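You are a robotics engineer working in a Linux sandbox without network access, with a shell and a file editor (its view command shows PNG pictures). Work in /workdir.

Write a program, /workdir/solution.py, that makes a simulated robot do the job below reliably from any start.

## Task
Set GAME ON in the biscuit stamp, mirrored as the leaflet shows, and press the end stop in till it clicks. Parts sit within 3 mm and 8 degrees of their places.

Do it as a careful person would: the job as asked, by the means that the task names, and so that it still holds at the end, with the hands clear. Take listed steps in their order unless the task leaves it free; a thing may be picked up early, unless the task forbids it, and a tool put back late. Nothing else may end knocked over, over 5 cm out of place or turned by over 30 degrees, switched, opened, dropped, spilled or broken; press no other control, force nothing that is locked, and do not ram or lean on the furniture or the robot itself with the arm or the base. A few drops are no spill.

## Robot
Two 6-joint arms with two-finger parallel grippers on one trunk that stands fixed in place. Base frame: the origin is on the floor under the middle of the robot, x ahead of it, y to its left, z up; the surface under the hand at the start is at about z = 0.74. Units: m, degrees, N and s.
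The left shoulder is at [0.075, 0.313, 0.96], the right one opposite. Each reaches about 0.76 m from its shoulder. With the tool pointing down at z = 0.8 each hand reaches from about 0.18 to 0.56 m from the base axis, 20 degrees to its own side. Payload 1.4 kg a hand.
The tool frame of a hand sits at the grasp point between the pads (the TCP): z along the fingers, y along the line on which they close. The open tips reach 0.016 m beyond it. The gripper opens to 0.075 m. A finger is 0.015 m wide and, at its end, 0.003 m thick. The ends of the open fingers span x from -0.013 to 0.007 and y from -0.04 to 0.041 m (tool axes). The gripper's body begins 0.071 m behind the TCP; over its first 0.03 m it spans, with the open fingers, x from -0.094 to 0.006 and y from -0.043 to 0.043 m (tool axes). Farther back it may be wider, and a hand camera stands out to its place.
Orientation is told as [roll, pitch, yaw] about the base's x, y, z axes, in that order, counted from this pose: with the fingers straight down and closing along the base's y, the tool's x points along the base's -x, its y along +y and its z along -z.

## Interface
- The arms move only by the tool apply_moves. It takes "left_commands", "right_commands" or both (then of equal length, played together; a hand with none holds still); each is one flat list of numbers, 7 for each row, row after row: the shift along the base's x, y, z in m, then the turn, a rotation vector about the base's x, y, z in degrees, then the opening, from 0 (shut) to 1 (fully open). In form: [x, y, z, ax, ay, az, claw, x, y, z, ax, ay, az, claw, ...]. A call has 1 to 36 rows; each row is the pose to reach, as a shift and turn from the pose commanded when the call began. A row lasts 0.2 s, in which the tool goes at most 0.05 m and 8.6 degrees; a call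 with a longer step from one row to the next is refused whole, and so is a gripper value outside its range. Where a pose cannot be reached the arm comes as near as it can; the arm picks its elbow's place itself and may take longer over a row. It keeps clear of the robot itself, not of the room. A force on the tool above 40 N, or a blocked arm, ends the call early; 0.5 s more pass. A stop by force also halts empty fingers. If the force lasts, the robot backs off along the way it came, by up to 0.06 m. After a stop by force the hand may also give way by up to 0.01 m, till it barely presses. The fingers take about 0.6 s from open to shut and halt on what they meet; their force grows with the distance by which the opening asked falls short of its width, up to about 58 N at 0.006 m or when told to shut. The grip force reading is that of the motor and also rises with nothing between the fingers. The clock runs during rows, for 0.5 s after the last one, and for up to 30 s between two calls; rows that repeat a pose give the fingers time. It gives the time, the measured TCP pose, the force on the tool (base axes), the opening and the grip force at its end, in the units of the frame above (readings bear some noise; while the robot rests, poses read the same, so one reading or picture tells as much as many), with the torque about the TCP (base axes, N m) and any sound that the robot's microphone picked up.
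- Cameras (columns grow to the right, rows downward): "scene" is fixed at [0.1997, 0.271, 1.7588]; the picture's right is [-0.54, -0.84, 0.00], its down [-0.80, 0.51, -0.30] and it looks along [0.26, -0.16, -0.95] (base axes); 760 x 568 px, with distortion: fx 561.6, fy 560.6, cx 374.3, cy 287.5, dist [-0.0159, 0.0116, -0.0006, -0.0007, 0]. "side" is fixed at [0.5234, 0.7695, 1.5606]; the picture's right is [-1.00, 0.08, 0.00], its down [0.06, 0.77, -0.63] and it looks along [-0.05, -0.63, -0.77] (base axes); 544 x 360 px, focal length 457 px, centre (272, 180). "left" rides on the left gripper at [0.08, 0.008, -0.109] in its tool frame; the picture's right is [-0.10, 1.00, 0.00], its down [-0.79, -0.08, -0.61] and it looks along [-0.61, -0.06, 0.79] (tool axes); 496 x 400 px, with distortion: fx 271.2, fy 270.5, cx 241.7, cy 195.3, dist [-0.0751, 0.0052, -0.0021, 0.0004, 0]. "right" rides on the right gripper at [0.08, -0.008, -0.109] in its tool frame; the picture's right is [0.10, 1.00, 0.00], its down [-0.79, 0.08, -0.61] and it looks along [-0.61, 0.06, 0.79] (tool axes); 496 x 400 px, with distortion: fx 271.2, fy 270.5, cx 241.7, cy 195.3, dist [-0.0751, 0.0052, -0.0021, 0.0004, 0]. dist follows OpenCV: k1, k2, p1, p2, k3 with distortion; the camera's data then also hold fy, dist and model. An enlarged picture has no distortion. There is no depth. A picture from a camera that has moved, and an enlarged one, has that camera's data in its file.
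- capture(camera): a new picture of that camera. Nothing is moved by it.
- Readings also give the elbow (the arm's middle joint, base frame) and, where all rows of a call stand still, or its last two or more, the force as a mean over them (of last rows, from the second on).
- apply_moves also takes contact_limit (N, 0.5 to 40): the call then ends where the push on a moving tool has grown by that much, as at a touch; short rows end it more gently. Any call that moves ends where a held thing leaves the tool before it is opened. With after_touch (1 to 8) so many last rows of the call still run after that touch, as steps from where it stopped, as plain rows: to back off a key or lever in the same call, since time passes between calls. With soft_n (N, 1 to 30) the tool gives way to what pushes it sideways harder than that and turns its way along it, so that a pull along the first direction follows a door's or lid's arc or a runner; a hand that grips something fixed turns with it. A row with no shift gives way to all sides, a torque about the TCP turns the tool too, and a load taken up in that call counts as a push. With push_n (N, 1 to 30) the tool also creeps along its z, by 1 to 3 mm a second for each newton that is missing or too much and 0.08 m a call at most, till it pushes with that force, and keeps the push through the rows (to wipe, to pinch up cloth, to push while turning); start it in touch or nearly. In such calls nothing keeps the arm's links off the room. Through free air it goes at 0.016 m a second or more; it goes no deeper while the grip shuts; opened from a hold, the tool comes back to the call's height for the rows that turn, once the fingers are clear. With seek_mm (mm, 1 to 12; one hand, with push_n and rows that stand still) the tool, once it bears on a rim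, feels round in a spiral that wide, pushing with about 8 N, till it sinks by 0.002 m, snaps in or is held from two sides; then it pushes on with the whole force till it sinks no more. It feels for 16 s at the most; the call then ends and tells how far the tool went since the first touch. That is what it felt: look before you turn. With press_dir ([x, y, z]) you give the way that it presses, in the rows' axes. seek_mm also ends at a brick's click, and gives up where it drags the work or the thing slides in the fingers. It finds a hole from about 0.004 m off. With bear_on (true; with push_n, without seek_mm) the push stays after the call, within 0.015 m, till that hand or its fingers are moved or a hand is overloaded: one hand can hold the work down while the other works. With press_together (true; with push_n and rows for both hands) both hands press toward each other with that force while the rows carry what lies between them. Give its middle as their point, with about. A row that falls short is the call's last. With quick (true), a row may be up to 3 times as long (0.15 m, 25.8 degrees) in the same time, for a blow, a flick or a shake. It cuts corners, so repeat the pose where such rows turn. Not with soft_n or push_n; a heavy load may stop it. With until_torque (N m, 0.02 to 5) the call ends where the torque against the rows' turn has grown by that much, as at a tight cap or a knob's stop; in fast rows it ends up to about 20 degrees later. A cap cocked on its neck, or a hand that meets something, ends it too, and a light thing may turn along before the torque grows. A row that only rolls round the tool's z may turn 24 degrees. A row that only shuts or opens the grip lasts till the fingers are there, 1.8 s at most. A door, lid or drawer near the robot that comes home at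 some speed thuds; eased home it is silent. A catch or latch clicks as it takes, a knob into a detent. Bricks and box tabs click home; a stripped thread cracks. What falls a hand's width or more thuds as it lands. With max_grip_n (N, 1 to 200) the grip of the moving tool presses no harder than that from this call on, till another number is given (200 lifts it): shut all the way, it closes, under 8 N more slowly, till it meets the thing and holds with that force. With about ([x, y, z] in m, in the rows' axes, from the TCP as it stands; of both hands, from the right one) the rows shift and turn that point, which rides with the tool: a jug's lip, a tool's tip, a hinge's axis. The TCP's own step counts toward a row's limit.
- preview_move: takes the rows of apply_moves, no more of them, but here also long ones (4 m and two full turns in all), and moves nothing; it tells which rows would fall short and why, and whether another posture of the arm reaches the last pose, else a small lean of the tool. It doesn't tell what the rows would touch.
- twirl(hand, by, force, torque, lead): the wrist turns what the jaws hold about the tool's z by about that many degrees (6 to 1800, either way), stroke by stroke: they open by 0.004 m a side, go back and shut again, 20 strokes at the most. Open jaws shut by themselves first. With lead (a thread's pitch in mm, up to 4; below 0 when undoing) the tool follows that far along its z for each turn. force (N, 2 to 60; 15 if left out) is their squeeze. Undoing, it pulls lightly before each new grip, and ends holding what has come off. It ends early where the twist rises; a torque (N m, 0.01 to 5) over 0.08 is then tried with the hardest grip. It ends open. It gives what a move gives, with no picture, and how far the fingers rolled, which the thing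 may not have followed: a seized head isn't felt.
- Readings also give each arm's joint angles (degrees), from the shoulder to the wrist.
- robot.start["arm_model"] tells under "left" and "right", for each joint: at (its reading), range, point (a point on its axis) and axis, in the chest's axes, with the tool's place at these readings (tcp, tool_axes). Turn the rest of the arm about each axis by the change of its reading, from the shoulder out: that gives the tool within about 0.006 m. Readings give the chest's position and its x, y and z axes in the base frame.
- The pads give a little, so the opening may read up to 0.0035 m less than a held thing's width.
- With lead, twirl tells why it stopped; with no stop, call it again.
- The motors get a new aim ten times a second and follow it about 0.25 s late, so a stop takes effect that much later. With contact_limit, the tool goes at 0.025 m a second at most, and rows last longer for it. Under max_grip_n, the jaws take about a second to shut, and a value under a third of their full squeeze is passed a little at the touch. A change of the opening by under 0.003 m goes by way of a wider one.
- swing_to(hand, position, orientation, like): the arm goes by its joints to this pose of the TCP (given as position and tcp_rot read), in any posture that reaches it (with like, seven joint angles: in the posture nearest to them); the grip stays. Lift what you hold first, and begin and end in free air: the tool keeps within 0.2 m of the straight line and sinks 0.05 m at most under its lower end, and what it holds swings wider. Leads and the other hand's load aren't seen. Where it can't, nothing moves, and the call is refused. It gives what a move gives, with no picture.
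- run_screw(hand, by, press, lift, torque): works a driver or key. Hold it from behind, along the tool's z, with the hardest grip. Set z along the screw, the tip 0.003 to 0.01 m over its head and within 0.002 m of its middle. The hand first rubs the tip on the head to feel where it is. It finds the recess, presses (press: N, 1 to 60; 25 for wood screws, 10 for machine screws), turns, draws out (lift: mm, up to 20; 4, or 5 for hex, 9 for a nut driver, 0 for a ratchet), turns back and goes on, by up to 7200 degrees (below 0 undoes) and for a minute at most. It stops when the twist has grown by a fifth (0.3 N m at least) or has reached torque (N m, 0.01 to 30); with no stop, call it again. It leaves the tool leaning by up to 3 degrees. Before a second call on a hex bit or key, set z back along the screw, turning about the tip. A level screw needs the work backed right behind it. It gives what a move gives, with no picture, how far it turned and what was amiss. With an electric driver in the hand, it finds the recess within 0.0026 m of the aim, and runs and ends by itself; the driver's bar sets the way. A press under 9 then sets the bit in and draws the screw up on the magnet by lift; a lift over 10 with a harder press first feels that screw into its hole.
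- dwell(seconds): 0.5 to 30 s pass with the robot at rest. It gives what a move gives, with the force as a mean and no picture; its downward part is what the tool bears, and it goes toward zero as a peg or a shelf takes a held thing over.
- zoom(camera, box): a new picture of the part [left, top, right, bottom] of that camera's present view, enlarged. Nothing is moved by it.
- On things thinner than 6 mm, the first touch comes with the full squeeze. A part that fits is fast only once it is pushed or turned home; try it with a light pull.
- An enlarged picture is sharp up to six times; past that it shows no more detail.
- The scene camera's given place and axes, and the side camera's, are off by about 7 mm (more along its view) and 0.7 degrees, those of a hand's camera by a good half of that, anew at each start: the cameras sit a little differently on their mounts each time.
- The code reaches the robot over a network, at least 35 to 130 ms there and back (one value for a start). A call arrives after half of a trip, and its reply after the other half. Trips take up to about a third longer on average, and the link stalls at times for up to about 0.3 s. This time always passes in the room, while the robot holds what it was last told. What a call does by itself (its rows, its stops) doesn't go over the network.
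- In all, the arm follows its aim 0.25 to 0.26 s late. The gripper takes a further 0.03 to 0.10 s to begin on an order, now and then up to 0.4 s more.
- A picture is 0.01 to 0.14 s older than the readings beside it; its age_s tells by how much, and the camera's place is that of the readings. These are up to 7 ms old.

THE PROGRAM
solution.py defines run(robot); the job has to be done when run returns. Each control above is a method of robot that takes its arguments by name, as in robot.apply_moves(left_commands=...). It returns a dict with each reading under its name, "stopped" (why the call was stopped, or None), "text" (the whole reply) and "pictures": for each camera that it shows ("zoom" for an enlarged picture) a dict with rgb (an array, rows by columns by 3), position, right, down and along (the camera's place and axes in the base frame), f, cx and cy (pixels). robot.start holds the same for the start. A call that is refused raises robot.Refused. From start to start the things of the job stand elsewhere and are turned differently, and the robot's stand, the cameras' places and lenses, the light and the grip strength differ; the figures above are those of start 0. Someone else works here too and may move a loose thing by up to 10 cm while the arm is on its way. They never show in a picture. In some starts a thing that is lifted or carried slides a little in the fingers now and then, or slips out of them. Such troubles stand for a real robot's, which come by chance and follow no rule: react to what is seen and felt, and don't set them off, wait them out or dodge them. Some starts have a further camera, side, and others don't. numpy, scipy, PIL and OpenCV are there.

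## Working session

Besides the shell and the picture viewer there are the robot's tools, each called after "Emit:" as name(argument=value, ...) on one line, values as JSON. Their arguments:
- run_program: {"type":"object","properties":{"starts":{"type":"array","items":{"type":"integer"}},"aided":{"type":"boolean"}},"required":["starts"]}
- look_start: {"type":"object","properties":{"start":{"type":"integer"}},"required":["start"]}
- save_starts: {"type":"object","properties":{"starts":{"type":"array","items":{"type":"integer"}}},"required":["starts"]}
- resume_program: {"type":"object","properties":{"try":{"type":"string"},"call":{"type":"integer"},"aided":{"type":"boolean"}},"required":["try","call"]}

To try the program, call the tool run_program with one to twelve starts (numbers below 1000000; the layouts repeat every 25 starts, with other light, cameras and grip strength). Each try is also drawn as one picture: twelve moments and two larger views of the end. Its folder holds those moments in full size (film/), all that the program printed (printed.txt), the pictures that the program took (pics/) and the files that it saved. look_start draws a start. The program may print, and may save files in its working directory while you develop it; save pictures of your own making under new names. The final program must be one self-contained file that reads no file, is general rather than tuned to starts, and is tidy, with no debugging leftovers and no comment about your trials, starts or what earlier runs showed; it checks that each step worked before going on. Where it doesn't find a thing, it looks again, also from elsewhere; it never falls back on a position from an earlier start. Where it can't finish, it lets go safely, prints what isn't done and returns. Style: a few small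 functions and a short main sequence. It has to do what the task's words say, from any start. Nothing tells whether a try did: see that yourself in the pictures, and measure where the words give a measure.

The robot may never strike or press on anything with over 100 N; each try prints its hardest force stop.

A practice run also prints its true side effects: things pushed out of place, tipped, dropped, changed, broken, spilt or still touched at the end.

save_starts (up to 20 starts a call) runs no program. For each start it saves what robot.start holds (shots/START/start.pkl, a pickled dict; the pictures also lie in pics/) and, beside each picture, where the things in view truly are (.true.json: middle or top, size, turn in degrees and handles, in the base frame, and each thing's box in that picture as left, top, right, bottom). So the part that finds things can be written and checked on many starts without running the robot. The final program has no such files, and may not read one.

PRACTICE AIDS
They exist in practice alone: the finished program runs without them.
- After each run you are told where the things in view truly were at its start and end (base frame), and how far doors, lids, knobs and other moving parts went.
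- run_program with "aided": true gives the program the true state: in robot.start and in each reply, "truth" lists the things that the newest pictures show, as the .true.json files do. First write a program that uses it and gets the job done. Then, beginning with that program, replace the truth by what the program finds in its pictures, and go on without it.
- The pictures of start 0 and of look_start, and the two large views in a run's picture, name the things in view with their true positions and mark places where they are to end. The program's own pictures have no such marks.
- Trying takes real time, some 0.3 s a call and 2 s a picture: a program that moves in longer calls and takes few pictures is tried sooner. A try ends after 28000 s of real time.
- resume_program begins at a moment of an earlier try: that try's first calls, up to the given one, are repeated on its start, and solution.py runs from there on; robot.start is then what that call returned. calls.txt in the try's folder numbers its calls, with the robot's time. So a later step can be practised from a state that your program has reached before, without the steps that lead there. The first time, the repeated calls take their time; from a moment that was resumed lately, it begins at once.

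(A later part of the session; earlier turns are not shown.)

Emit:
run_program(starts=[75,76,77,78,79,80,81,82,83,84,85,86], aided=true)

```text
start 75: the program ran to its end; ended at 1218 s after 624 calls; force stops 0; side effects: none; picture: runs/017_start75/film.png
truly, at the start (base frame, m): biscuit stamp middle [0.551, 0.072, 0.756], turned -96.0 degrees; purple letter tile middle [0.36, 0.064, 0.75], turned -64.0 degrees; blue letter tile middle [0.377, 0.3, 0.75], turned -41.0 degrees; blank tile middle [0.618, 0.424, 0.749], turned 49.0 degrees; green letter tile middle [0.448, 0.109, 0.75], turned -111.0 degrees; pink letter tile middle [0.58, 0.226, 0.754], turned 119.0 degrees; orange letter tile middle [0.463, -0.028, 0.75], turned -179.0 degrees; red letter tile middle [0.369, 0.372, 0.75], turned -130.0 degrees; end stop middle [0.41, -0.108, 0.749], turned 172.0 degrees; teal letter tile middle [0.568, 0.291, 0.754], turned -90.0 degrees; grey tile tray middle [0.568, 0.291, 0.745], turned -90.0 degrees; brown letter tile middle [0.521, -0.23, 0.754], turned -96.0 degrees; cream tile tray middle [0.554, -0.178, 0.745], turned -88.0 degrees
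truly, at the end (base frame, m): biscuit stamp middle [0.549, 0.072, 0.756], turned -98.0 degrees; purple letter tile middle [0.559, 0.145, 0.768], turned -98.0 degrees; blue letter tile middle [0.556, 0.125, 0.768], turned -98.0 degrees; blank tile middle [0.553, 0.106, 0.767], turned -98.0 degrees; green letter tile middle [0.551, 0.086, 0.768], turned -98.0 degrees; pink letter tile middle [0.548, 0.066, 0.768], turned -98.0 degrees; orange letter tile middle [0.546, 0.046, 0.768], turned -98.0 degrees; red letter tile middle [0.543, 0.026, 0.768], turned -98.0 degrees; end stop middle [0.54, 0.002, 0.767], turned -99.0 degrees; brown letter tile middle [0.521, -0.23, 0.754], turned -96.0 degrees; teal letter tile middle [0.568, 0.291, 0.754], turned -90.0 degrees; grey tile tray middle [0.568, 0.291, 0.745], turned -90.0 degrees; cream tile tray middle [0.554, -0.178, 0.745], turned -88.0 degrees
blank: it is not where it was seen
GAME ON is set and the end stop has clicked in.

start 76: the program ran to its end; ended at 1388 s after 633 calls; force stops 0; side effects: none; picture: runs/017_start76/film.png
truly, at the start (base frame, m): biscuit stamp middle [0.408, 0.091, 0.756], turned -180.0 degrees; purple letter tile middle [0.547, -0.309, 0.75], turned 43.0 degrees; blue letter tile middle [0.451, 0.232, 0.75], turned 162.0 degrees; blank tile middle [0.617, 0.29, 0.753], turned 133.0 degrees; green letter tile middle [0.544, -0.056, 0.75], turned -107.0 degrees; pink letter tile middle [0.352, 0.157, 0.75], turned 152.0 degrees; orange letter tile middle [0.415, -0.18, 0.75], turned -68.0 degrees; red letter tile middle [0.528, 0.226, 0.754], turned 156.0 degrees; end stop middle [0.672, -0.304, 0.749], turned -84.0 degrees; brown letter tile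 middle [0.519, -0.22, 0.754], turned -98.0 degrees; cream tile tray middle [0.555, -0.17, 0.745], turned -90.0 degrees; teal letter tile middle [0.555, 0.3, 0.754], turned -90.0 degrees; grey tile tray middle [0.555, 0.3, 0.745], turned -90.0 degrees
truly, at the end (base frame, m): biscuit stamp middle [0.403, 0.091, 0.756], turned -180.0 degrees; purple letter tile middle [0.477, 0.092, 0.768], turned 0.0 degrees; blue letter tile middle [0.457, 0.092, 0.768], turned 0.0 degrees; blank tile middle [0.437, 0.092, 0.767], turned 0.0 degrees; green letter tile middle [0.417, 0.091, 0.768], turned -180.0 degrees; pink letter tile middle [0.397, 0.092, 0.768], turned -180.0 degrees; orange letter tile middle [0.377, 0.091, 0.768], turned -180.0 degrees; red letter tile middle [0.357, 0.091, 0.768], turned -180.0 degrees; end stop middle [0.333, 0.091, 0.767], turned 1.0 degrees; brown letter tile middle [0.519, -0.22, 0.754], turned -98.0 degrees; teal letter tile middle [0.555, 0.3, 0.754], turned -90.0 degrees; grey tile tray middle [0.555, 0.3, 0.745], turned -90.0 degrees; cream tile tray middle [0.555, -0.17, 0.745], turned -90.0 degrees
O: it is not where it was seen
GAME ON is set and the end stop has clicked in.

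start 77: the program ran to its end; ended at 1205 s after 605 calls; force stops 0; side effects: none; picture: runs/017_start77/film.png
truly, at the start (base frame, m): biscuit stamp middle [0.446, 0.098, 0.756], turned -2.0 degrees; purple letter tile middle [0.455, -0.037, 0.75], turned -157.0 degrees; blue letter tile middle [0.539, -0.022, 0.75], turned 27.0 degrees; blank tile middle [0.571, 0.175, 0.749], turned -38.0 degrees; green letter tile middle [0.473, 0.019, 0.75], turned -138.0 degrees; pink letter tile middle [0.621, 0.362, 0.75], turned -157.0 degrees; orange letter tile middle [0.404, -0.099, 0.75], turned 90.0 degrees; red letter tile middle [0.351, 0.295, 0.75], turned 0.0 degrees; end stop middle [0.44, -0.149, 0.753], turned 9.0 degrees; brown letter tile middle [0.469, -0.22, 0.754], turned -98.0 degrees; teal letter tile middle [0.5, 0.306, 0.754], turned -93.0 degrees; grey tile tray middle [0.5, 0.306, 0.745], turned -93.0 degrees; cream tile tray middle [0.505, -0.17, 0.745], turned -90.0 degrees; stamp leaflet middle [0.751, 0.048, 0.873], turned -84.0 degrees
truly, at the end (base frame, m): biscuit stamp middle [0.444, 0.098, 0.756], turned -1.0 degrees; purple letter tile middle [0.371, 0.099, 0.768], turned 179.0 degrees; blue letter tile middle [0.391, 0.099, 0.768], turned -1.0 degrees; blank tile middle [0.411, 0.098, 0.767], turned -1.0 degrees; green letter tile middle [0.431, 0.098, 0.768], turned -1.0 degrees; pink letter tile middle [0.451, 0.098, 0.768], turned -1.0 degrees; orange letter tile middle [0.471, 0.097, 0.768], turned -1.0 degrees; red letter tile middle [0.491, 0.097, 0.768], turned -1.0 degrees; end stop middle [0.515, 0.097, 0.767], turned -1.0 degrees; brown letter tile middle [0.469, -0.22, 0.754], turned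 -98.0 degrees; teal letter tile middle [0.5, 0.306, 0.754], turned -93.0 degrees; grey tile tray middle [0.5, 0.306, 0.745], turned -93.0 degrees; cream tile tray middle [0.505, -0.17, 0.745], turned -90.0 degrees
E: it is not where it was seen
GAME ON is set and the end stop has clicked in.

start 78: the program ran to its end; ended at 1212 s after 617 calls; force stops 0; side effects: none; picture: runs/017_start78/film.png
truly, at the start (base frame, m): biscuit stamp middle [0.496, -0.004, 0.756], turned -95.0 degrees; purple letter tile middle [0.647, -0.26, 0.75], turned 135.0 degrees; blue letter tile middle [0.482, 0.191, 0.754], turned -43.0 degrees; blank tile middle [0.423, 0.108, 0.749], turned 82.0 degrees; green letter tile middle [0.566, -0.014, 0.75], turned -174.0 degrees; pink letter tile middle [0.409, -0.047, 0.75], turned 6.0 degrees; orange letter tile middle [0.467, -0.226, 0.754], turned 67.0 degrees; red letter tile middle [0.488, 0.318, 0.754], turned 89.0 degrees; end stop middle [0.393, 0.01, 0.749], turned -178.0 degrees; teal letter tile middle [0.485, 0.252, 0.754], turned -87.0 degrees; grey tile tray middle [0.485, 0.252, 0.745], turned -87.0 degrees; brown letter tile middle [0.468, -0.271, 0.754], turned -96.0 degrees; cream tile tray middle [0.502, -0.22, 0.745], turned -88.0 degrees; stamp leaflet middle [0.729, 0.108, 0.873], turned -89.0 degrees
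truly, at the end (base frame, m): biscuit stamp middle [0.495, -0.003, 0.756], turned -96.0 degrees; purple letter tile middle [0.502, 0.07, 0.768], turned 84.0 degrees; blue letter tile middle [0.5, 0.05, 0.768], turned 84.0 degrees; blank tile middle [0.498, 0.03, 0.767], turned 84.0 degrees; green letter tile middle [0.496, 0.01, 0.768], turned -96.0 degrees; pink letter tile middle [0.494, -0.01, 0.768], turned -96.0 degrees; orange letter tile middle [0.492, -0.03, 0.768], turned -96.0 degrees; red letter tile middle [0.49, -0.05, 0.768], turned -96.0 degrees; end stop middle [0.487, -0.074, 0.767], turned -96.0 degrees; brown letter tile middle [0.468, -0.271, 0.754], turned -96.0 degrees; teal letter tile middle [0.485, 0.252, 0.754], turned -87.0 degrees; grey tile tray middle [0.485, 0.252, 0.745], turned -87.0 degrees; cream tile tray middle [0.502, -0.22, 0.745], turned -88.0 degrees
O: it is not where it was seen
GAME ON is set and the end stop has clicked in.

start 79: the program ran to its end; ended at 1089 s after 597 calls; force stops 0; side effects: none; picture: runs/017_start79/film.png
truly, at the start (base frame, m): biscuit stamp middle [0.46, -0.051, 0.756], turned -93.0 degrees; purple letter tile middle [0.543, -0.128, 0.75], turned -87.0 degrees; blue letter tile middle [0.377, -0.109, 0.75], turned 97.0 degrees; blank tile middle [0.456, 0.24, 0.753], turned -30.0 degrees; green letter tile middle [0.593, -0.107, 0.75], turned -106.0 degrees; pink letter tile middle [0.45, 0.084, 0.75], turned 173.0 degrees; orange letter tile middle [0.369, 0.005, 0.75], turned 9.0 degrees; red letter tile middle [0.371, 0.196, 0.75], turned 52.0 degrees; end stop middle [0.463, -0.248, 0.753], turned -64.0 degrees; brown letter tile middle [0.469,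 -0.32, 0.754], turned -98.0 degrees; cream tile tray middle [0.505, -0.27, 0.745], turned -90.0 degrees; teal letter tile middle [0.511, 0.212, 0.754], turned -91.0 degrees; grey tile tray middle [0.511, 0.212, 0.745], turned -91.0 degrees
truly, at the end (base frame, m): biscuit stamp middle [0.458, -0.051, 0.756], turned -94.0 degrees; purple letter tile middle [0.463, 0.022, 0.768], turned -94.0 degrees; blue letter tile middle [0.461, 0.002, 0.768], turned 86.0 degrees; blank tile middle [0.46, -0.018, 0.767], turned -94.0 degrees; green letter tile middle [0.459, -0.038, 0.768], turned -94.0 degrees; pink letter tile middle [0.458, -0.058, 0.768], turned -94.0 degrees; orange letter tile middle [0.456, -0.078, 0.768], turned -94.0 degrees; red letter tile middle [0.455, -0.098, 0.768], turned -94.0 degrees; end stop middle [0.454, -0.122, 0.767], turned 87.0 degrees; brown letter tile middle [0.469, -0.32, 0.754], turned -98.0 degrees; cream tile tray middle [0.505, -0.27, 0.745], turned -90.0 degrees; teal letter tile middle [0.511, 0.212, 0.754], turned -91.0 degrees; grey tile tray middle [0.511, 0.212, 0.745], turned -91.0 degrees
GAME ON is set and the end stop has clicked in.

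start 80: the program ran to its end; ended at 1281 s after 614 calls; force stops 0; side effects: none; picture: runs/017_start80/film.png
truly, at the start (base frame, m): biscuit stamp middle [0.48, -0.058, 0.756], turned 177.0 degrees; purple letter tile middle [0.592, -0.293, 0.754], turned 142.0 degrees; blue letter tile middle [0.334, 0.238, 0.75], turned -4.0 degrees; blank tile middle [0.574, 0.237, 0.753], turned -95.0 degrees; green letter tile middle [0.659, 0.012, 0.75], turned -155.0 degrees; pink letter tile middle [0.599, 0.04, 0.75], turned -176.0 degrees; orange letter tile middle [0.535, -0.265, 0.754], turned 51.0 degrees; red letter tile middle [0.452, 0.309, 0.75], turned 159.0 degrees; end stop middle [0.613, -0.242, 0.753], turned -166.0 degrees; teal letter tile middle [0.555, 0.2, 0.754], turned -90.0 degrees; brown letter tile middle [0.521, -0.329, 0.754], turned -90.0 degrees; grey tile tray middle [0.555, 0.2, 0.745], turned -90.0 degrees; cream tile tray middle [0.551, -0.275, 0.745], turned -82.0 degrees
truly, at the end (base frame, m): biscuit stamp middle [0.481, -0.058, 0.756], turned 177.0 degrees; purple letter tile middle [0.554, -0.063, 0.768], turned 177.0 degrees; blue letter tile middle [0.534, -0.061, 0.768], turned -3.0 degrees; blank tile middle [0.514, -0.06, 0.767], turned 177.0 degrees; green letter tile middle [0.494, -0.059, 0.768], turned 177.0 degrees; pink letter tile middle [0.474, -0.058, 0.768], turned 177.0 degrees; orange letter tile middle [0.454, -0.057, 0.768], turned 177.0 degrees; red letter tile middle [0.434, -0.056, 0.768], turned 177.0 degrees; end stop middle [0.41, -0.054, 0.767], turned 177.0 degrees; brown letter tile middle [0.521, -0.329, 0.754], turned -90.0 degrees; cream tile tray middle [0.551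, -0.275, 0.745], turned -82.0 degrees; teal letter tile middle [0.555, 0.2, 0.754], turned -90.0 degrees; grey tile tray middle [0.555, 0.2, 0.745], turned -90.0 degrees
E: it was not gripped squarely
A: it is not where it was seen
GAME ON is set and the end stop has clicked in.

start 81: the program ran to its end; ended at 1108 s after 546 calls; force stops 0; side effects: none; picture: runs/017_start81/film.png
truly, at the start (base frame, m): biscuit stamp middle [0.491, -0.082, 0.756], turned 157.0 degrees; purple letter tile middle [0.571, 0.03, 0.75], turned -172.0 degrees; blue letter tile middle [0.572, 0.203, 0.754], turned 7.0 degrees; blank tile middle [0.34, 0.163, 0.749], turned 23.0 degrees; green letter tile middle [0.453, -0.246, 0.754], turned -13.0 degrees; pink letter tile middle [0.447, 0.31, 0.75], turned 105.0 degrees; orange letter tile middle [0.47, -0.406, 0.75], turned 106.0 degrees; red letter tile middle [0.501, 0.016, 0.75], turned -157.0 degrees; end stop middle [0.387, 0.055, 0.749], turned 121.0 degrees; brown letter tile middle [0.469, -0.32, 0.754], turned -98.0 degrees; cream tile tray middle [0.505, -0.27, 0.745], turned -90.0 degrees; teal letter tile middle [0.505, 0.2, 0.754], turned -90.0 degrees; grey tile tray middle [0.505, 0.2, 0.745], turned -90.0 degrees; folded blue t-shirt middle [0.492, 0.721, 0.771], turned -89.0 degrees; folded navy t-shirt middle [0.495, 0.725, 0.75], turned -91.0 degrees; stamp leaflet middle [0.739, -0.123, 0.873], turned -82.0 degrees
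truly, at the end (base frame, m): biscuit stamp middle [0.492, -0.083, 0.756], turned 157.0 degrees; purple letter tile middle [0.56, -0.112, 0.768], turned 157.0 degrees; blue letter tile middle [0.541, -0.104, 0.768], turned -23.0 degrees; blank tile middle [0.523, -0.097, 0.767], turned -23.0 degrees; green letter tile middle [0.505, -0.089, 0.768], turned 157.0 degrees; pink letter tile middle [0.486, -0.08, 0.768], turned 157.0 degrees; orange letter tile middle [0.468, -0.072, 0.768], turned 157.0 degrees; red letter tile middle [0.45, -0.064, 0.768], turned 157.0 degrees; end stop middle [0.427, -0.055, 0.767], turned -24.0 degrees; brown letter tile middle [0.469, -0.32, 0.754], turned -98.0 degrees; cream tile tray middle [0.505, -0.27, 0.745], turned -90.0 degrees; teal letter tile middle [0.505, 0.2, 0.754], turned -90.0 degrees; grey tile tray middle [0.505, 0.2, 0.745], turned -90.0 degrees
GAME ON is set and the end stop has clicked in.

start 82: the program ran to its end; ended at 1541 s after 744 calls; force stops 0; side effects: none; picture: runs/017_start82/film.png
truly, at the start (base frame, m): biscuit stamp middle [0.556, -0.006, 0.756], turned -172.0 degrees; purple letter tile middle [0.525, 0.178, 0.75], turned -22.0 degrees; blue letter tile middle [0.393, 0.246, 0.75], turned -158.0 degrees; blank tile middle [0.623, 0.152, 0.749], turned -114.0 degrees; green letter tile middle [0.564, -0.299, 0.75], turned -3.0 degrees; pink letter tile middle [0.416, 0.363, 0.75], turned 149.0 degrees; orange letter tile middle [0.422, -0.082, 0.75], turned -1.0 degrees; red letter tile middle [0.438, 0.287, 0.75], turned 169.0 degrees; end stop middle [0.564, -0.105, 0.753], turned -133.0 degrees; brown letter tile middle [0.519, -0.22, 0.754],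 turned -98.0 degrees; teal letter tile middle [0.557, 0.31, 0.754], turned -90.0 degrees; cream tile tray middle [0.555, -0.17, 0.745], turned -90.0 degrees; grey tile tray middle [0.557, 0.31, 0.745], turned -90.0 degrees
truly, at the end (base frame, m): biscuit stamp middle [0.557, -0.006, 0.756], turned -172.0 degrees; purple letter tile middle [0.63, 0.004, 0.768], turned 8.0 degrees; blue letter tile middle [0.61, 0.001, 0.768], turned -172.0 degrees; blank tile middle [0.59, -0.001, 0.767], turned 8.0 degrees; green letter tile middle [0.57, -0.004, 0.768], turned -172.0 degrees; pink letter tile middle [0.55, -0.007, 0.768], turned -172.0 degrees; orange letter tile middle [0.53, -0.009, 0.768], turned -172.0 degrees; red letter tile middle [0.511, -0.012, 0.768], turned -172.0 degrees; end stop middle [0.487, -0.015, 0.767], turned -172.0 degrees; brown letter tile middle [0.519, -0.22, 0.754], turned -98.0 degrees; teal letter tile middle [0.557, 0.31, 0.754], turned -90.0 degrees; grey tile tray middle [0.557, 0.31, 0.745], turned -90.0 degrees; cream tile tray middle [0.555, -0.17, 0.745], turned -90.0 degrees
blank: it or the bay is out of reach
blank: the fingers did not get round it
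blank: the fingers did not get round it
blank: the fingers did not get round it
GAME ON is set and the end stop has clicked in.

start 83: the program ran to its end; ended at 1098 s after 596 calls; force stops 0; side effects: none; picture: runs/017_start83/film.png
truly, at the start (base frame, m): biscuit stamp middle [0.362, 0.077, 0.756], turned -24.0 degrees; purple letter tile middle [0.408, -0.022, 0.75], turned -14.0 degrees; blue letter tile middle [0.554, 0.438, 0.75], turned -170.0 degrees; blank tile middle [0.596, 0.304, 0.753], turned 165.0 degrees; green letter tile middle [0.524, -0.301, 0.75], turned -176.0 degrees; pink letter tile middle [0.378, 0.405, 0.75], turned 7.0 degrees; orange letter tile middle [0.58, 0.009, 0.75], turned 36.0 degrees; red letter tile middle [0.454, 0.438, 0.75], turned 141.0 degrees; end stop middle [0.536, 0.115, 0.749], turned 167.0 degrees; brown letter tile middle [0.469, -0.22, 0.754], turned -98.0 degrees; cream tile tray middle [0.505, -0.17, 0.745], turned -90.0 degrees; teal letter tile middle [0.529, 0.296, 0.754], turned -95.0 degrees; grey tile tray middle [0.529, 0.296, 0.745], turned -95.0 degrees
truly, at the end (base frame, m): biscuit stamp middle [0.363, 0.078, 0.756], turned -23.0 degrees; purple letter tile middle [0.295, 0.107, 0.768], turned -23.0 degrees; blue letter tile middle [0.313, 0.099, 0.768], turned 157.0 degrees; blank tile middle [0.332, 0.091, 0.767], turned 157.0 degrees; green letter tile middle [0.35, 0.083, 0.768], turned -23.0 degrees; pink letter tile middle [0.369, 0.075, 0.768], turned -23.0 degrees; orange letter tile middle [0.387, 0.068, 0.768], turned -23.0 degrees; red letter tile middle [0.406, 0.06, 0.768], turned -23.0 degrees; end stop middle [0.428, 0.051, 0.767],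 turned 157.0 degrees; brown letter tile middle [0.469, -0.22, 0.754], turned -98.0 degrees; teal letter tile middle [0.529, 0.296, 0.754], turned -95.0 degrees; grey tile tray middle [0.529, 0.296, 0.745], turned -95.0 degrees; cream tile tray middle [0.505, -0.17, 0.745], turned -90.0 degrees
GAME ON is set and the end stop has clicked in.

start 84: the program ran to its end; ended at 1200 s after 563 calls; force stops 0; side effects: none; picture: runs/017_start84/film.png
truly, at the start (base frame, m): biscuit stamp middle [0.493, 0.106, 0.756], turned -88.0 degrees; purple letter tile middle [0.59, -0.244, 0.75], turned 133.0 degrees; blue letter tile middle [0.359, 0.411, 0.75], turned 156.0 degrees; blank tile middle [0.614, 0.142, 0.749], turned 0.0 degrees; green letter tile middle [0.494, -0.053, 0.754], turned -170.0 degrees; pink letter tile middle [0.601, 0.084, 0.75], turned -99.0 degrees; orange letter tile middle [0.606, -0.106, 0.75], turned -172.0 degrees; red letter tile middle [0.339, 0.223, 0.75], turned -137.0 degrees; end stop middle [0.413, 0.015, 0.749], turned -75.0 degrees; teal letter tile middle [0.503, 0.367, 0.754], turned -86.0 degrees; grey tile tray middle [0.503, 0.367, 0.745], turned -86.0 degrees; brown letter tile middle [0.469, -0.17, 0.754], turned -98.0 degrees; cream tile tray middle [0.505, -0.12, 0.745], turned -90.0 degrees; stamp leaflet middle [0.756, 0.182, 0.873], turned -85.0 degrees
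truly, at the end (base frame, m): biscuit stamp middle [0.491, 0.106, 0.756], turned -89.0 degrees; purple letter tile middle [0.49, 0.18, 0.768], turned 91.0 degrees; blue letter tile middle [0.49, 0.16, 0.768], turned 91.0 degrees; blank tile middle [0.49, 0.14, 0.767], turned -89.0 degrees; green letter tile middle [0.491, 0.12, 0.768], turned -89.0 degrees; pink letter tile middle [0.491, 0.1, 0.768], turned -89.0 degrees; orange letter tile middle [0.492, 0.08, 0.768], turned -89.0 degrees; red letter tile middle [0.492, 0.06, 0.768], turned -89.0 degrees; end stop middle [0.492, 0.035, 0.767], turned -88.0 degrees; teal letter tile middle [0.503, 0.367, 0.754], turned -86.0 degrees; brown letter tile middle [0.469, -0.17, 0.754], turned -98.0 degrees; grey tile tray middle [0.503, 0.367, 0.745], turned -86.0 degrees; cream tile tray middle [0.505, -0.12, 0.745], turned -90.0 degrees
M: it is not where it was seen
A: the stamp is not where it was seen
GAME ON is set and the end stop has clicked in.

start 85: the program ran to its end; ended at 1210 s after 597 calls; force stops 0; side effects: none; picture: runs/017_start85/film.png
truly, at the start (base frame, m): biscuit stamp middle [0.374, 0.003, 0.756], turned 161.0 degrees; purple letter tile middle [0.453, -0.218, 0.754], turned 98.0 degrees; blue letter tile middle [0.584, 0.063, 0.75], turned 139.0 degrees; blank tile middle [0.421, 0.384, 0.749], turned -155.0 degrees; green letter tile middle [0.517, -0.342, 0.75], turned 167.0 degrees; pink letter tile middle [0.53, 0.046, 0.75], turned 90.0 degrees; orange letter tile middle [0.511, -0.18, 0.754], turned 167.0 degrees; red letter tile middle [0.371, 0.282, 0.75], turned -45.0 degrees; end stop middle [0.381, -0.109, 0.749], turned -88.0 degrees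; brown letter tile middle [0.475, -0.265, 0.754], turned -98.0 degrees; cream tile tray middle [0.511, -0.215, 0.745], turned -90.0 degrees; teal letter tile middle [0.506, 0.241, 0.754], turned -88.0 degrees; grey tile tray middle [0.506, 0.241, 0.745], turned -88.0 degrees
truly, at the end (base frame, m): biscuit stamp middle [0.375, 0.004, 0.756], turned 160.0 degrees; purple letter tile middle [0.444, -0.021, 0.768], turned -20.0 degrees; blue letter tile middle [0.426, -0.014, 0.768], turned 160.0 degrees; blank tile middle [0.407, -0.007, 0.767], turned 160.0 degrees; green letter tile middle [0.388, 0.0, 0.768], turned 160.0 degrees; pink letter tile middle [0.369, 0.007, 0.768], turned 160.0 degrees; orange letter tile middle [0.35, 0.013, 0.768], turned 160.0 degrees; red letter tile middle [0.332, 0.02, 0.768], turned 160.0 degrees; end stop middle [0.309, 0.028, 0.767], turned 161.0 degrees; brown letter tile middle [0.475, -0.265, 0.754], turned -98.0 degrees; teal letter tile middle [0.506, 0.241, 0.754], turned -88.0 degrees; grey tile tray middle [0.506, 0.241, 0.745], turned -88.0 degrees; cream tile tray middle [0.511, -0.215, 0.745], turned -90.0 degrees
O: something may have been moved
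GAME ON is set and the end stop has clicked in.

start 86: the program ran to its end; ended at 1345 s after 653 calls; force stops 0; side effects: none; picture: runs/017_start86/film.png
truly, at the start (base frame, m): biscuit stamp middle [0.436, -0.046, 0.756], turned -177.0 degrees; purple letter tile middle [0.495, -0.411, 0.75], turned -12.0 degrees; blue letter tile middle [0.494, 0.079, 0.75], turned -110.0 degrees; blank tile middle [0.312, 0.137, 0.749], turned -87.0 degrees; green letter tile middle [0.356, -0.213, 0.75], turned 175.0 degrees; pink letter tile middle [0.315, 0.023, 0.75], turned -94.0 degrees; orange letter tile middle [0.579, -0.017, 0.75], turned -42.0 degrees; red letter tile middle [0.493, 0.275, 0.754], turned 66.0 degrees; end stop middle [0.552, -0.283, 0.753], turned 119.0 degrees; brown letter tile middle [0.469, -0.32, 0.754], turned -98.0 degrees; cream tile tray middle [0.505, -0.27, 0.745], turned -90.0 degrees; teal letter tile middle [0.509, 0.208, 0.754], turned -87.0 degrees; grey tile tray middle [0.509, 0.208, 0.745], turned -87.0 degrees; stamp leaflet middle [0.739, -0.122, 0.873], turned -93.0 degrees
truly, at the end (base frame, m): biscuit stamp middle [0.437, -0.046, 0.756], turned -177.0 degrees; purple letter tile middle [0.511, -0.043, 0.768], turned -177.0 degrees; blue letter tile middle [0.491, -0.044, 0.768], turned 3.0 degrees; blank tile middle [0.471, -0.045, 0.767], turned 3.0 degrees; green letter tile middle [0.451, -0.046, 0.768], turned -177.0 degrees; pink letter tile middle [0.431, -0.047, 0.768], turned -177.0 degrees; orange letter tile middle [0.411, -0.048, 0.768], turned -177.0 degrees; red letter tile middle [0.391, -0.049, 0.768], turned -177.0 degrees; end stop middle [0.367, -0.05, 0.767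], turned -176.0 degrees; brown letter tile middle [0.469, -0.32, 0.754], turned -98.0 degrees; cream tile tray middle [0.505, -0.27, 0.745], turned -90.0 degrees; teal letter tile middle [0.509, 0.208, 0.754], turned -87.0 degrees; grey tile tray middle [0.509, 0.208, 0.745], turned -87.0 degrees
A: it is not where it was seen
GAME ON is set and the end stop has clicked in.
```

```bash
cd /workdir && wc -l src/*.py solution.py && cat build.sh && python3 lg.py 017_start82 SETBACK
```

```text
   250 src/arm.py
    35 src/dev.py
     7 src/hook_press.py
   412 src/job.py
    30 src/kin.py
   138 src/plan.py
   218 src/see.py
   305 src/vis.py
  1358 solution.py
  2753 total
#!/bin/bash
cd /workdir
if [ "$1" = final ]; then cat src/{arm,vis,see,plan,job}.py | grep -v '# dbg$' > solution.py; else cat src/{arm,vis,see,plan,job,dev}.py > solution.py; fi
python3 -c "import ast;ast.parse(open('solution.py').read())" && wc -l solution.py
153 SETBACK blank it or the bay is out of reach
204 SETBACK blank the fingers did not get round it
223 SETBACK blank the fingers did not get round it
243 SETBACK blank the fingers did not get round it
   736 r t=1522 rows=12 cmd=[-23.2 -15.7 -50.5] p=[477.8 -7.7 790.9] F=[-0.9 -0.9 6.1] gap=0.2  snap
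```

```bash
cd /workdir && cat src/job.py
```

```text
# ---------------------------------------------------------------- the job

class Job:
    def __init__(self, robot):
        self.robot, self.arms = robot, [Arm(robot, hand) for hand in ("left", "right")]
        self.eyes = {arm: Camera(robot, arm.hand, arm) for arm in self.arms}
        self.fixed = [Camera(robot, name) for name in ("scene", "side") if name in robot.start["pictures"]]
        self.stamp = self.tile = self.view = self.holder = self.grasp = None
        self.done, self.tiles, self.blocks, self.shifts, self.mishaps, self.jammed = [], {}, [], [], [], False

    def prepare(self):
        """Calibrates both hand cameras, with the fingertips in front of the table."""
        for arm in self.arms:
            for x, y in ((0.32, 0.2), (0.36, 0.26), (0.34, 0.12), (0.3, 0.3), (0.4, 0.2), (0.28, 0.15)):
                arm.swing((x, y * arm.side, 0.87))
                if self.eyes[arm].calibrate():
                    break
            else:
                raise Setback(f"the {arm.hand} fingertips were not seen")
            arm.park()
        return True

    # ------------------------------------------------------------ the table as a whole

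    def shift(self, arm, T):
        """How far an arm's own measure of a place lies from the fixed camera's."""
        known = [(round(norm(place - T[:3, 3]), 2) + (who is not arm), shift)
                 for who, place, shift, sure in reversed(self.shifts) if sure or norm(place - T[:3, 3]) < 0.004]
        return min(known, key=first, default=(0, np.zeros(3)))[1]

    def expected(self, arm, T):
        return pose(T[:3, :3], T[:3, 3] + self.shift(arm, T))

    def confirm(self, arm, T, seen):
        """Compares what a hand's camera sees with what the fixed camera showed."""
        shift = seen[:3, 3] - T[:3, 3]
        sure = norm(shift - self.shift(arm, T)) < 0.025
        self.shifts.append((arm, T[:3, 3], shift, sure))
        if not sure:
            raise Setback("something may have been moved")

    def lookouts(self):
        """The fixed cameras, then the hands' cameras from several places over the table."""
        yield from self.fixed
        for arm in self.arms:
            for x, y in ((0.36, 0.33), (0.36, 0.1), (0.46, 0.15), (0.46, 0.33)):
                arm.line(pose(turn(-10 * DEG * Y) @ DOWN, (x, y * arm.side, 0.88)), stride=0.03)
                yield self.eyes[arm]
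            arm.park()

    def survey(self, name):
        """Finds the stamp, the part in work and what lies around, with the arms drawn back."""
        for arm in self.arms:
            arm.park()
        stamp = None
        for camera in self.lookouts():
            camera.capture()
            seen = find_stamp(camera, self.stamp, self.tiles) if stamp is None or not camera.arm else None
            stamp = stamp if seen is None else seen
            if stamp is not None:
                last = in_stamp(stamp, self.tiles[name]) if name in self.tiles else self.tile
                tile = pose() if self.holder else find_tile(camera, name, stamp, self.tiles, last)
                if tile is not None:
                    break
        else:
            raise Setback("it or the stamp was not found")
        for arm in self.arms:
            arm.park()
        self.stamp, self.tile, self.view = stamp, tile, self.fixed[0].wide
        put_in = self.tiles.pop(name, None) is not None
        if in_bay(name, stamp, tile) or put_in and at_lips(stamp, tile):
            self.tiles[name] = apply(inv(stamp), tile[:3, 3])[0]
        self.blocks = stamp_blocks(stamp, len(self.done)) + loose_blocks(self.view, stamp, tile)
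        note("survey", name, stamp, tile, self.blocks)  # dbg

    def strain(self, arm, T, gap):
        """How awkward a tool pose is; one that is like the pose at a setback counts as worse."""
        steps = [difference(at, T) for who, at in self.mishaps if who is arm]
        alike = sum(norm(step[:3]) < 0.09 and norm(step[3:]) < 20 * DEG for step in steps)
        return strain(arm, T, gap, self.blocks, self.shift(arm, T)) + alike

    def to_bay(self, arm, grasp):
        """The cost of putting a part into the bay from this hold, and its pose there."""
        if grasp.rough or grasp.misses > 1 or grasp.endwise and grasp.name == "stop":
            return np.inf, None
        return min(((self.strain(arm, T @ grasp.T, grasp.width + 0.008) + 0.3 * grasp.endwise, T)
                    for T in bay_poses(grasp.name, self.stamp)), key=first)

    def to_spot(self, arm, grasp, spot):
        return 0.3 * self.strain(arm, grasp.over(spot), grasp.opening)

    def to_grip(self, arm, grasp, T):
        return self.strain(arm, T @ grasp.T, grasp.opening) + abs(grasp.skew) / (10 * DEG) + abs(grasp.lean()) / (5 * DEG)

    def ranked(self, holds, cost):
        options = [(cost(arm, grasp), arm, grasp) for arm in self.arms for grasp in holds]
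        return sorted((option for option in options if option[0] < np.inf), key=first)

    def plan(self, name):
        """The arm, the grasp and where to take the part: to the bay, or to a spot where it is gripped anew."""
        starts = [(0, self.holder, self.grasp)] if self.holder else []
        for skews in ((0,), (-45, -30, -15, 0, 15, 30)):
            if not starts or starts[0][0] > 9:
                holds = grasps(name, skews, self.tile[2, 2] < 0.9)
                starts = self.ranked(holds, lambda *way: self.to_grip(*way, self.tile))
        ends = self.ranked(grasps(name), lambda *way: self.to_bay(*way)[0])
        if not starts or not ends:
            raise Setback("it or the bay is out of reach")
        best = (np.inf,)
        for cost, arm, grasp in starts:
            more, T = self.to_bay(arm, grasp)
            best = min(best, (cost + more, arm, grasp, T), key=first)
        for spot in free_spots(self.view) if best[0] > starts[0][0] + ends[0][0] + 2 else ():
            onward = 2 + min(cost + self.to_grip(arm, grasp, spot) for cost, arm, grasp in ends[:8])
            for cost, arm, grasp in starts[:8] if onward + starts[0][0] < best[0] else ():
                best = min(best, (cost + self.to_spot(arm, grasp, spot) + onward, arm, grasp, spot), key=first)
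        if best[0] == np.inf:
            raise Setback("no way was found to take it to the bay")
        note("plan", name, best[0], best[1].hand, best[2].T, best[2].skew, best[3], over_channel(self.stamp, best[3]))  # dbg
        return best[1:]

    # ------------------------------------------------------------ looking from a hand

    def held(self, arm):
        return arm.T @ inv(self.grasp.T)

    def in_the_way(self, arm, name=None):
        """What hides things from a hand's camera."""
        return [(finger_shape(arm.gap), arm.T)] + ([(SHAPES[name], self.held(arm))] if name else [])

    def see_tile(self, arm, name, T, radius=0.0):
        """A loose tile's pose. A first look searches within radius; a later one may leave the pose as it is."""
        view = self.eyes[arm].zoom(apply(T, 0.01 * Z) + CUBE * (0.025 + radius, 0.025 + radius, 0.014))
        yaws, doubt = (np.arange(-12, 13, 4), FIRST_DOUBT) if radius else (np.zeros(1), NEXT_DOUBT)
        fingers = self.in_the_way(arm)
        score, found = search(view, SHAPES[name], T, radius or 0.01, yaws * DEG, 0.7 * MM, hidden=fingers)
        share, seen = max((fit(view, SHAPES[name], start, doubt, fingers, (5, 3, 2, 1.2, 0.8, 0.6)) for start in (found, T)), key=first)
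        note("see_tile", name, share, seen, inv(arm.T) @ seen, score)  # dbg
        if share + score < (0.8 if radius else 0.3):
            raise Setback("it is not where it was seen")
        return seen if radius or share > 0.35 else T

    def see_stamp(self, arm, name, stamp, radius=0.0, whole=False):
        """The stamp's pose and the view of it, or of its bay. A first look searches within radius;
        a later one may leave the pose as it is."""
        around = CUBE * (0.09 if whole else 0.05 + radius, 0.03 + radius, 0.012) + (0 if whole else 0.055, 0, 0.025)
        view = self.eyes[arm].zoom(np.vstack([apply(stamp, around), apply(arm.T, CUBE * 0.018 + 0.025 * Z)]))
        yaws, doubt = (np.arange(-8, 9, 2), FIRST_DOUBT) if radius else (np.arange(-2, 3, 2), NEXT_DOUBT)
        hidden = self.in_the_way(arm, name if self.holder else None)
        share, seen = track_stamp(view, stamp, radius or 0.014, yaws * DEG, doubt, self.tiles, hidden)
        note("see_stamp", share, seen)  # dbg
        if share < 0.45 and self.clear_of(arm, stamp):
            raise Setback("the stamp is not where it was seen")
        return seen if share > 0.45 else stamp, view

    def clear_of(self, arm, stamp):
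        """Whether the held part, or else the fingertips, are well above the stamp's walls."""
        low = self.held(arm)[:3, 3] if self.holder else apply(arm.T, 0.016 * Z) - 0.012 * Z
        return apply(inv(stamp), low)[2] > WALL + 0.002

    def see_held(self, arm, name, view, behind=()):
        """Checks how the part sits in the fingers."""
        if arm.gap < self.grasp.width - 0.005:
            raise Setback("it has slipped out of the fingers")
        share, T = track_held(view, name, arm.T, self.held(arm), [*self.in_the_way(arm), *behind], bool(behind))
        note("see_held", name, share, inv(arm.T) @ T, difference(inv(arm.T) @ T, inv(self.grasp.T)) / ([MM] * 3 + [DEG] * 3))  # dbg
        self.grasp.T = inv(T) @ arm.T
        if share < 0.2:
            self.grasp.misses += 1
            raise Setback("it has moved in the fingers")

    # ------------------------------------------------------------ the steps

    def pick(self, arm, name, grasp):
        T = self.expected(arm, self.tile)
        arm.line(raised(T @ grasp.T, HOVER), stride=0.03, opening=grasp.opening / arm.SPAN)
        T = self.see_tile(arm, name, T, 0.04)
        self.confirm(arm, self.tile, T)
        arm.line(raised(T @ grasp.T, 0.022))
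        for _ in range(3):
            T = self.see_tile(arm, name, T)
            miss = difference(T @ grasp.T, arm.T)
            if norm(miss[:2]) < 0.003 and norm(miss[3:]) < 3 * DEG:
                break
            arm.settle(raised(T @ grasp.T, 0.017), 1.5 * MM, 3 * MM, 1.5 * DEG, tries=3)
        arm.settle(raised(T @ grasp.T, 0.008), 2 * MM, 2 * MM, 2 * DEG, tries=2)
        arm.settle(T @ grasp.T, 2 * MM, 1.2 * MM, 2 * DEG, tries=5)
        at = inv(T) @ arm.T
        note("closing", inv(at), inv(grasp.T))  # dbg
        if norm(at[:3, 3] - grasp.T[:3, 3]) > 0.007:
            raise Setback("the fingers did not get round it")
        arm.grip(0, max_grip_n=15)
        note("gap", arm.gap / MM, grasp.width / MM)  # dbg
        if not -0.002 < arm.gap - grasp.width < (0.013 if grasp.rough else 0.0006):
            raise Setback("it was not gripped squarely")
        across = grasp.T[:3, 1]
        grasp.T[:3, 3] = at[:3, 3] - across * (across @ at[:3, 3])
        self.holder, self.grasp = arm, grasp
        arm.line(raised(arm.T, HOVER), stride=0.015)
        if not grasp.rough:
            self.see_held(arm, name, self.eyes[arm].zoom(apply(self.held(arm), CUBE * 0.025 + 0.01 * Z)))

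    def let_go(self, arm):
        arm.release()
        self.holder = None
        arm.rise()

    def set_down(self, arm, spot):
        T = pose(p=self.shift(arm, spot)) @ self.grasp.over(spot)
        arm.line(raised(T, HOVER))
        arm.line(raised(T, 0.012))
        arm.line(raised(T, -0.001), stride=0.003)
        self.tile = None if self.grasp.rough else spot
        self.let_go(arm)

    def insert(self, arm, name, target):
        """Lowers the held part into the bay, steering it by the hand's camera. Once between the walls it is not lifted."""
        bay, stamp = inv(self.stamp) @ target, self.expected(arm, target) @ inv(target) @ self.stamp
        goal = lambda height: stamp @ pose(bay[:3, :3], (*bay[:2, 3], FLOOR + height)) @ self.grasp.T
        self.grasp.misses += 1
        arm.line(goal(0.05))
        stamp, _ = self.see_stamp(arm, name, stamp, 0.035)
        self.confirm(arm, target, stamp @ bay)
        arm.line(goal(0.022))
        steer = lambda height, *bounds: arm.settle(goal(height), *bounds, about=inv(self.grasp.T))
        for ease in np.linspace(1, 1.6, 12):
            stamp, view = self.see_stamp(arm, name, stamp)
            if self.clear_of(arm, stamp):
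                self.see_held(arm, name, view, [(SHAPES["stamp"], stamp), *loaded(stamp, self.tiles)])
                if self.strain(arm, target @ self.grasp.T, arm.gap + 0.008) == np.inf:
                    raise Setback("it cannot reach the bay as it is held")
            miss = difference(inv(stamp) @ self.held(arm), bay)
            height = miss[2] + bay[2, 3] - FLOOR
            note("miss", miss / ([MM] * 3 + [DEG] * 3), height / MM)  # dbg
            if height < 0.0042 or self.clicked():
                break
            if height > 0.014:
                steer(0.0115, 0.9 * MM, 1.5 * MM, 1.5 * DEG, 4)
            elif max(abs(miss[0]) / 0.0018, abs(miss[1]) / 0.0011, norm(miss[3:]) / (3 * DEG)) < ease:
                for lower in (0.007,) if height > 0.0095 else (0.004, 0.0015):
                    steer(lower, 1 * MM, 1.2 * MM, 2 * DEG, 2)
            else:
                steer(0.011 if height > 0.007 else height, 0.7 * MM, 1.5 * MM, 1.5 * DEG, 3)
        if apply(inv(stamp), self.held(arm)[:3, 3])[2] > WALL - 0.0012 and not self.clicked():
            raise Setback("it did not go into the bay")
        self.tiles[name] = bay[0, 3]
        self.let_go(arm)

    def come_over(self, arm, name, T):
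        """Brings the shut fingers high over a pose at the stamp, and gives the stamp as seen from there."""
        x = self.tiles[name]
        place = in_stamp(self.stamp, x)
        shift = pose(p=self.shift(arm, place))
        arm.line(raised(shift @ T, 0.045), stride=0.03, opening=0)
        stamp, _ = self.see_stamp(arm, name, shift @ self.stamp, 0.035, whole=True)
        self.confirm(arm, place, in_stamp(stamp, x))
        return stamp

    def slider(self, begin, end):
        """The arm and the tool's orientation for a push along the channel."""
        options = []
        for arm in self.arms:
            for R in leanings(arm, in_stamp(self.stamp, (begin + end) / 2)[:3, 3]):
                slope = pusher(R, self.stamp)[1]
                cost = sum(self.strain(arm, push_pose(R, self.stamp, x), 0) for x in (begin, end - 0.002))
                options.append((cost + 2 * (slope / (25 * DEG)) ** 2, arm, R))
        cost, arm, R = min(options, key=first)
        note("slide", cost, arm.hand, R, begin, pusher(R, self.stamp)[1] / DEG)  # dbg
        if cost == np.inf:
            raise Setback("no way was found to slide it")
        return arm, R

    def slide(self, name):
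        """Pushes a tile along the channel to its place with the shut fingertips, and stops if the stamp goes along.
        A run-up in short steps takes up the play in the joints."""
        begin, end = self.tiles[name], slot(name)
        arm, R = self.slider(begin + 0.022, end)
        goal = lambda x, height=0.0: raised(push_pose(R, stamp, x), height + 0.0025 * ramp(x, 0.05, 0.06))
        look = lambda: self.see_stamp(arm, name, stamp, whole=True)[0]
        stamp = self.come_over(arm, name, push_pose(R, self.stamp, begin + 0.022))
        arm.line(goal(begin + 0.022, 0.016))
        stamp = look()
        for height in (0.007, 0):
            arm.settle(goal(begin + 0.022, height), 3 * MM, 2 * MM, 2 * DEG, tries=2)
        for x in begin + np.array([0.018, 0.014, 0.01]):
            arm.line(goal(x), lead=1)
        stamp = before = look()
        note("run-up", difference(arm.T, goal(x)) / ([MM] * 3 + [DEG] * 3))  # dbg
        arm.settle(goal(x), 4 * MM, 2.5 * MM, 3 * DEG, tries=2)
        for x in [x for x in begin - np.array([-5, 1, 8, 16, 45, 80, 115]) * MM if x > end + 0.01] + [end + 0.006]:
            arm.line(goal(x), stride=0.005, lead=1)
            self.tiles[name] = min(x, begin)
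            stamp = look() if x < begin - 0.005 else stamp
            note("pushed", x / MM, difference(arm.T, goal(x)) / ([MM] * 3 + [DEG] * 3), arm.force, apply(inv(before), stamp[:3, 3]) / MM)  # dbg
            if apply(inv(before), stamp[:3, 3])[0] < -0.009:
                self.jammed = True
                arm.line(raised(arm.T, HOVER), stride=0.01, lead=1)
                raise Setback("it jams in the channel")
        arm.line(goal(end - 0.0005), stride=0.004, lead=1)
        for _ in range(3):
            if difference(goal(end), arm.T)[:3] @ stamp[:3, 0] > -0.3 * MM:
                break
            arm.settle(goal(end - 0.001), 0.6 * MM, 2 * MM, 3 * DEG, tries=1)
        note("pushed home", difference(arm.T, goal(end))[:3] @ stamp[:3, :3] / MM, arm.force)  # dbg
        self.tiles[name] = end
        arm.line(goal(end + 0.006, 0.004), goal(end + 0.006, HOVER), stride=0.01, lead=1)

    def press(self, name, forces):
        """Presses a part down with the shut fingertips, harder each time, till a click is heard."""
        x = self.tiles[name]
        cost, arm, R = min(((self.strain(arm, press_pose(R, self.stamp, x), 0) + abs(R[2, 1]), arm, R)
                            for arm in self.arms for R in leanings(arm, self.tile[:3, 3])), key=first)
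        note("press", cost, arm.hand, R)  # dbg
        if cost == np.inf:
            raise Setback("no way was found to press it")
        stamp = self.come_over(arm, name, press_pose(R, self.stamp, x))
        arm.line(raised(press_pose(R, stamp, x), 0.015))
        for height in (0.007, 0.004):
            stamp, _ = self.see_stamp(arm, name, stamp, whole=x < 0.05)
            arm.settle(raised(press_pose(R, stamp, x), height), 1.5 * MM, 1.5 * MM, 2 * DEG, tries=3)
        above = arm.T
        for force in forces:
            if not self.clicked() and norm(difference(arm.T, above)[:2]) < 0.006:
                arm.bear(force)
                note("bear", force, difference(arm.T, above) / ([MM] * 3 + [DEG] * 3), arm.force, self.clicked())  # dbg
        arm.line(raised(arm.T, 0.02), stride=0.005)
        if name == "stop" and not self.clicked():
            raise Setback("no click was heard")

    def clicked(self):
        return any(arm.heard & {"snap", "click"} for arm in self.arms)

    def recover(self):
        """Opens a hand that has missed, lost or clicked in its part, and lifts both. A halt upsets the aims of both."""
        if self.holder and (self.holder.gap < 0.012 or self.clicked()):
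            self.holder = self.tile = None
        halted = any(arm.halted for arm in self.arms)
        for arm in self.arms:
            arm.halted = halted
            if arm is not self.holder and arm.opening == 0 and arm.gap > 0.005:
                arm.release()
            arm.rise()

    def advance(self, name):
        """Looks how a part stands and takes the next step with it. Tells whether it is home."""
        self.recover()
        self.survey(name)
        note("off", name, difference(inv(self.stamp) @ self.tile, in_stamp(pose(), slot(name))) / ([MM] * 3 + [DEG] * 3))  # dbg
        if name == "stop" and self.clicked() and over_channel(self.stamp, self.tile):
            return True
        if name not in self.tiles:
            arm, grasp, target = self.plan(name)
            for each in self.arms:
                each.heard.clear()
            if not self.holder:
                self.pick(arm, name, grasp)
            if over_channel(self.stamp, target):
                self.insert(arm, name, target)
            else:
                self.set_down(arm, target)
        elif name == "stop":
            self.press(name, (5, 9, 14))
        elif self.tiles[name] < slot(name) + (0.0015 if name == "G" else 0.0025):
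            return True
        elif self.jammed:
            self.jammed = False
            self.press(name, (4,))
        else:
            self.slide(name)
        return False

    def attempt(self, what, step, *arguments):
        """Takes a step and gives its result; after a setback it tells so and gives None."""
        try:
            return step(*arguments)
        except (Setback, self.robot.Refused) as setback:
            print(f"{what}: {setback}")
            note("SETBACK", what, str(setback))  # dbg
            self.mishaps += [(arm, arm.T) for arm in self.arms if arm.T[2, 3] < 0.87]

    def set_part(self, name):
        """Works on a part till it is home, and tells whether it is."""
        self.tile = None
        if any(self.attempt(name, self.advance, name) for _ in range(16)):
            self.tiles[name] = slot(name)
            self.done.append(name)
        return name in self.done

    def put_down(self):
        self.recover()
        if self.holder:
            self.set_down(self.holder, min(free_spots(self.view), key=lambda spot: self.to_spot(self.holder, self.grasp, spot)))

    def finish(self):
        """Puts down what is still held and draws both hands back."""
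        for _ in range(3):
            self.attempt("letting go", self.put_down)
        for arm in self.arms:
            self.attempt("drawing back", arm.park)


def run(robot):
    job = Job(robot)
    if job.attempt("start", job.prepare):
        for name in ORDER:
            if not job.set_part(name):
                break
    job.finish()
    missing = ORDER[len(job.done):]
    print("Not done: " + ", ".join(missing) if missing else "GAME ON is set and the end stop has clicked in.")
```

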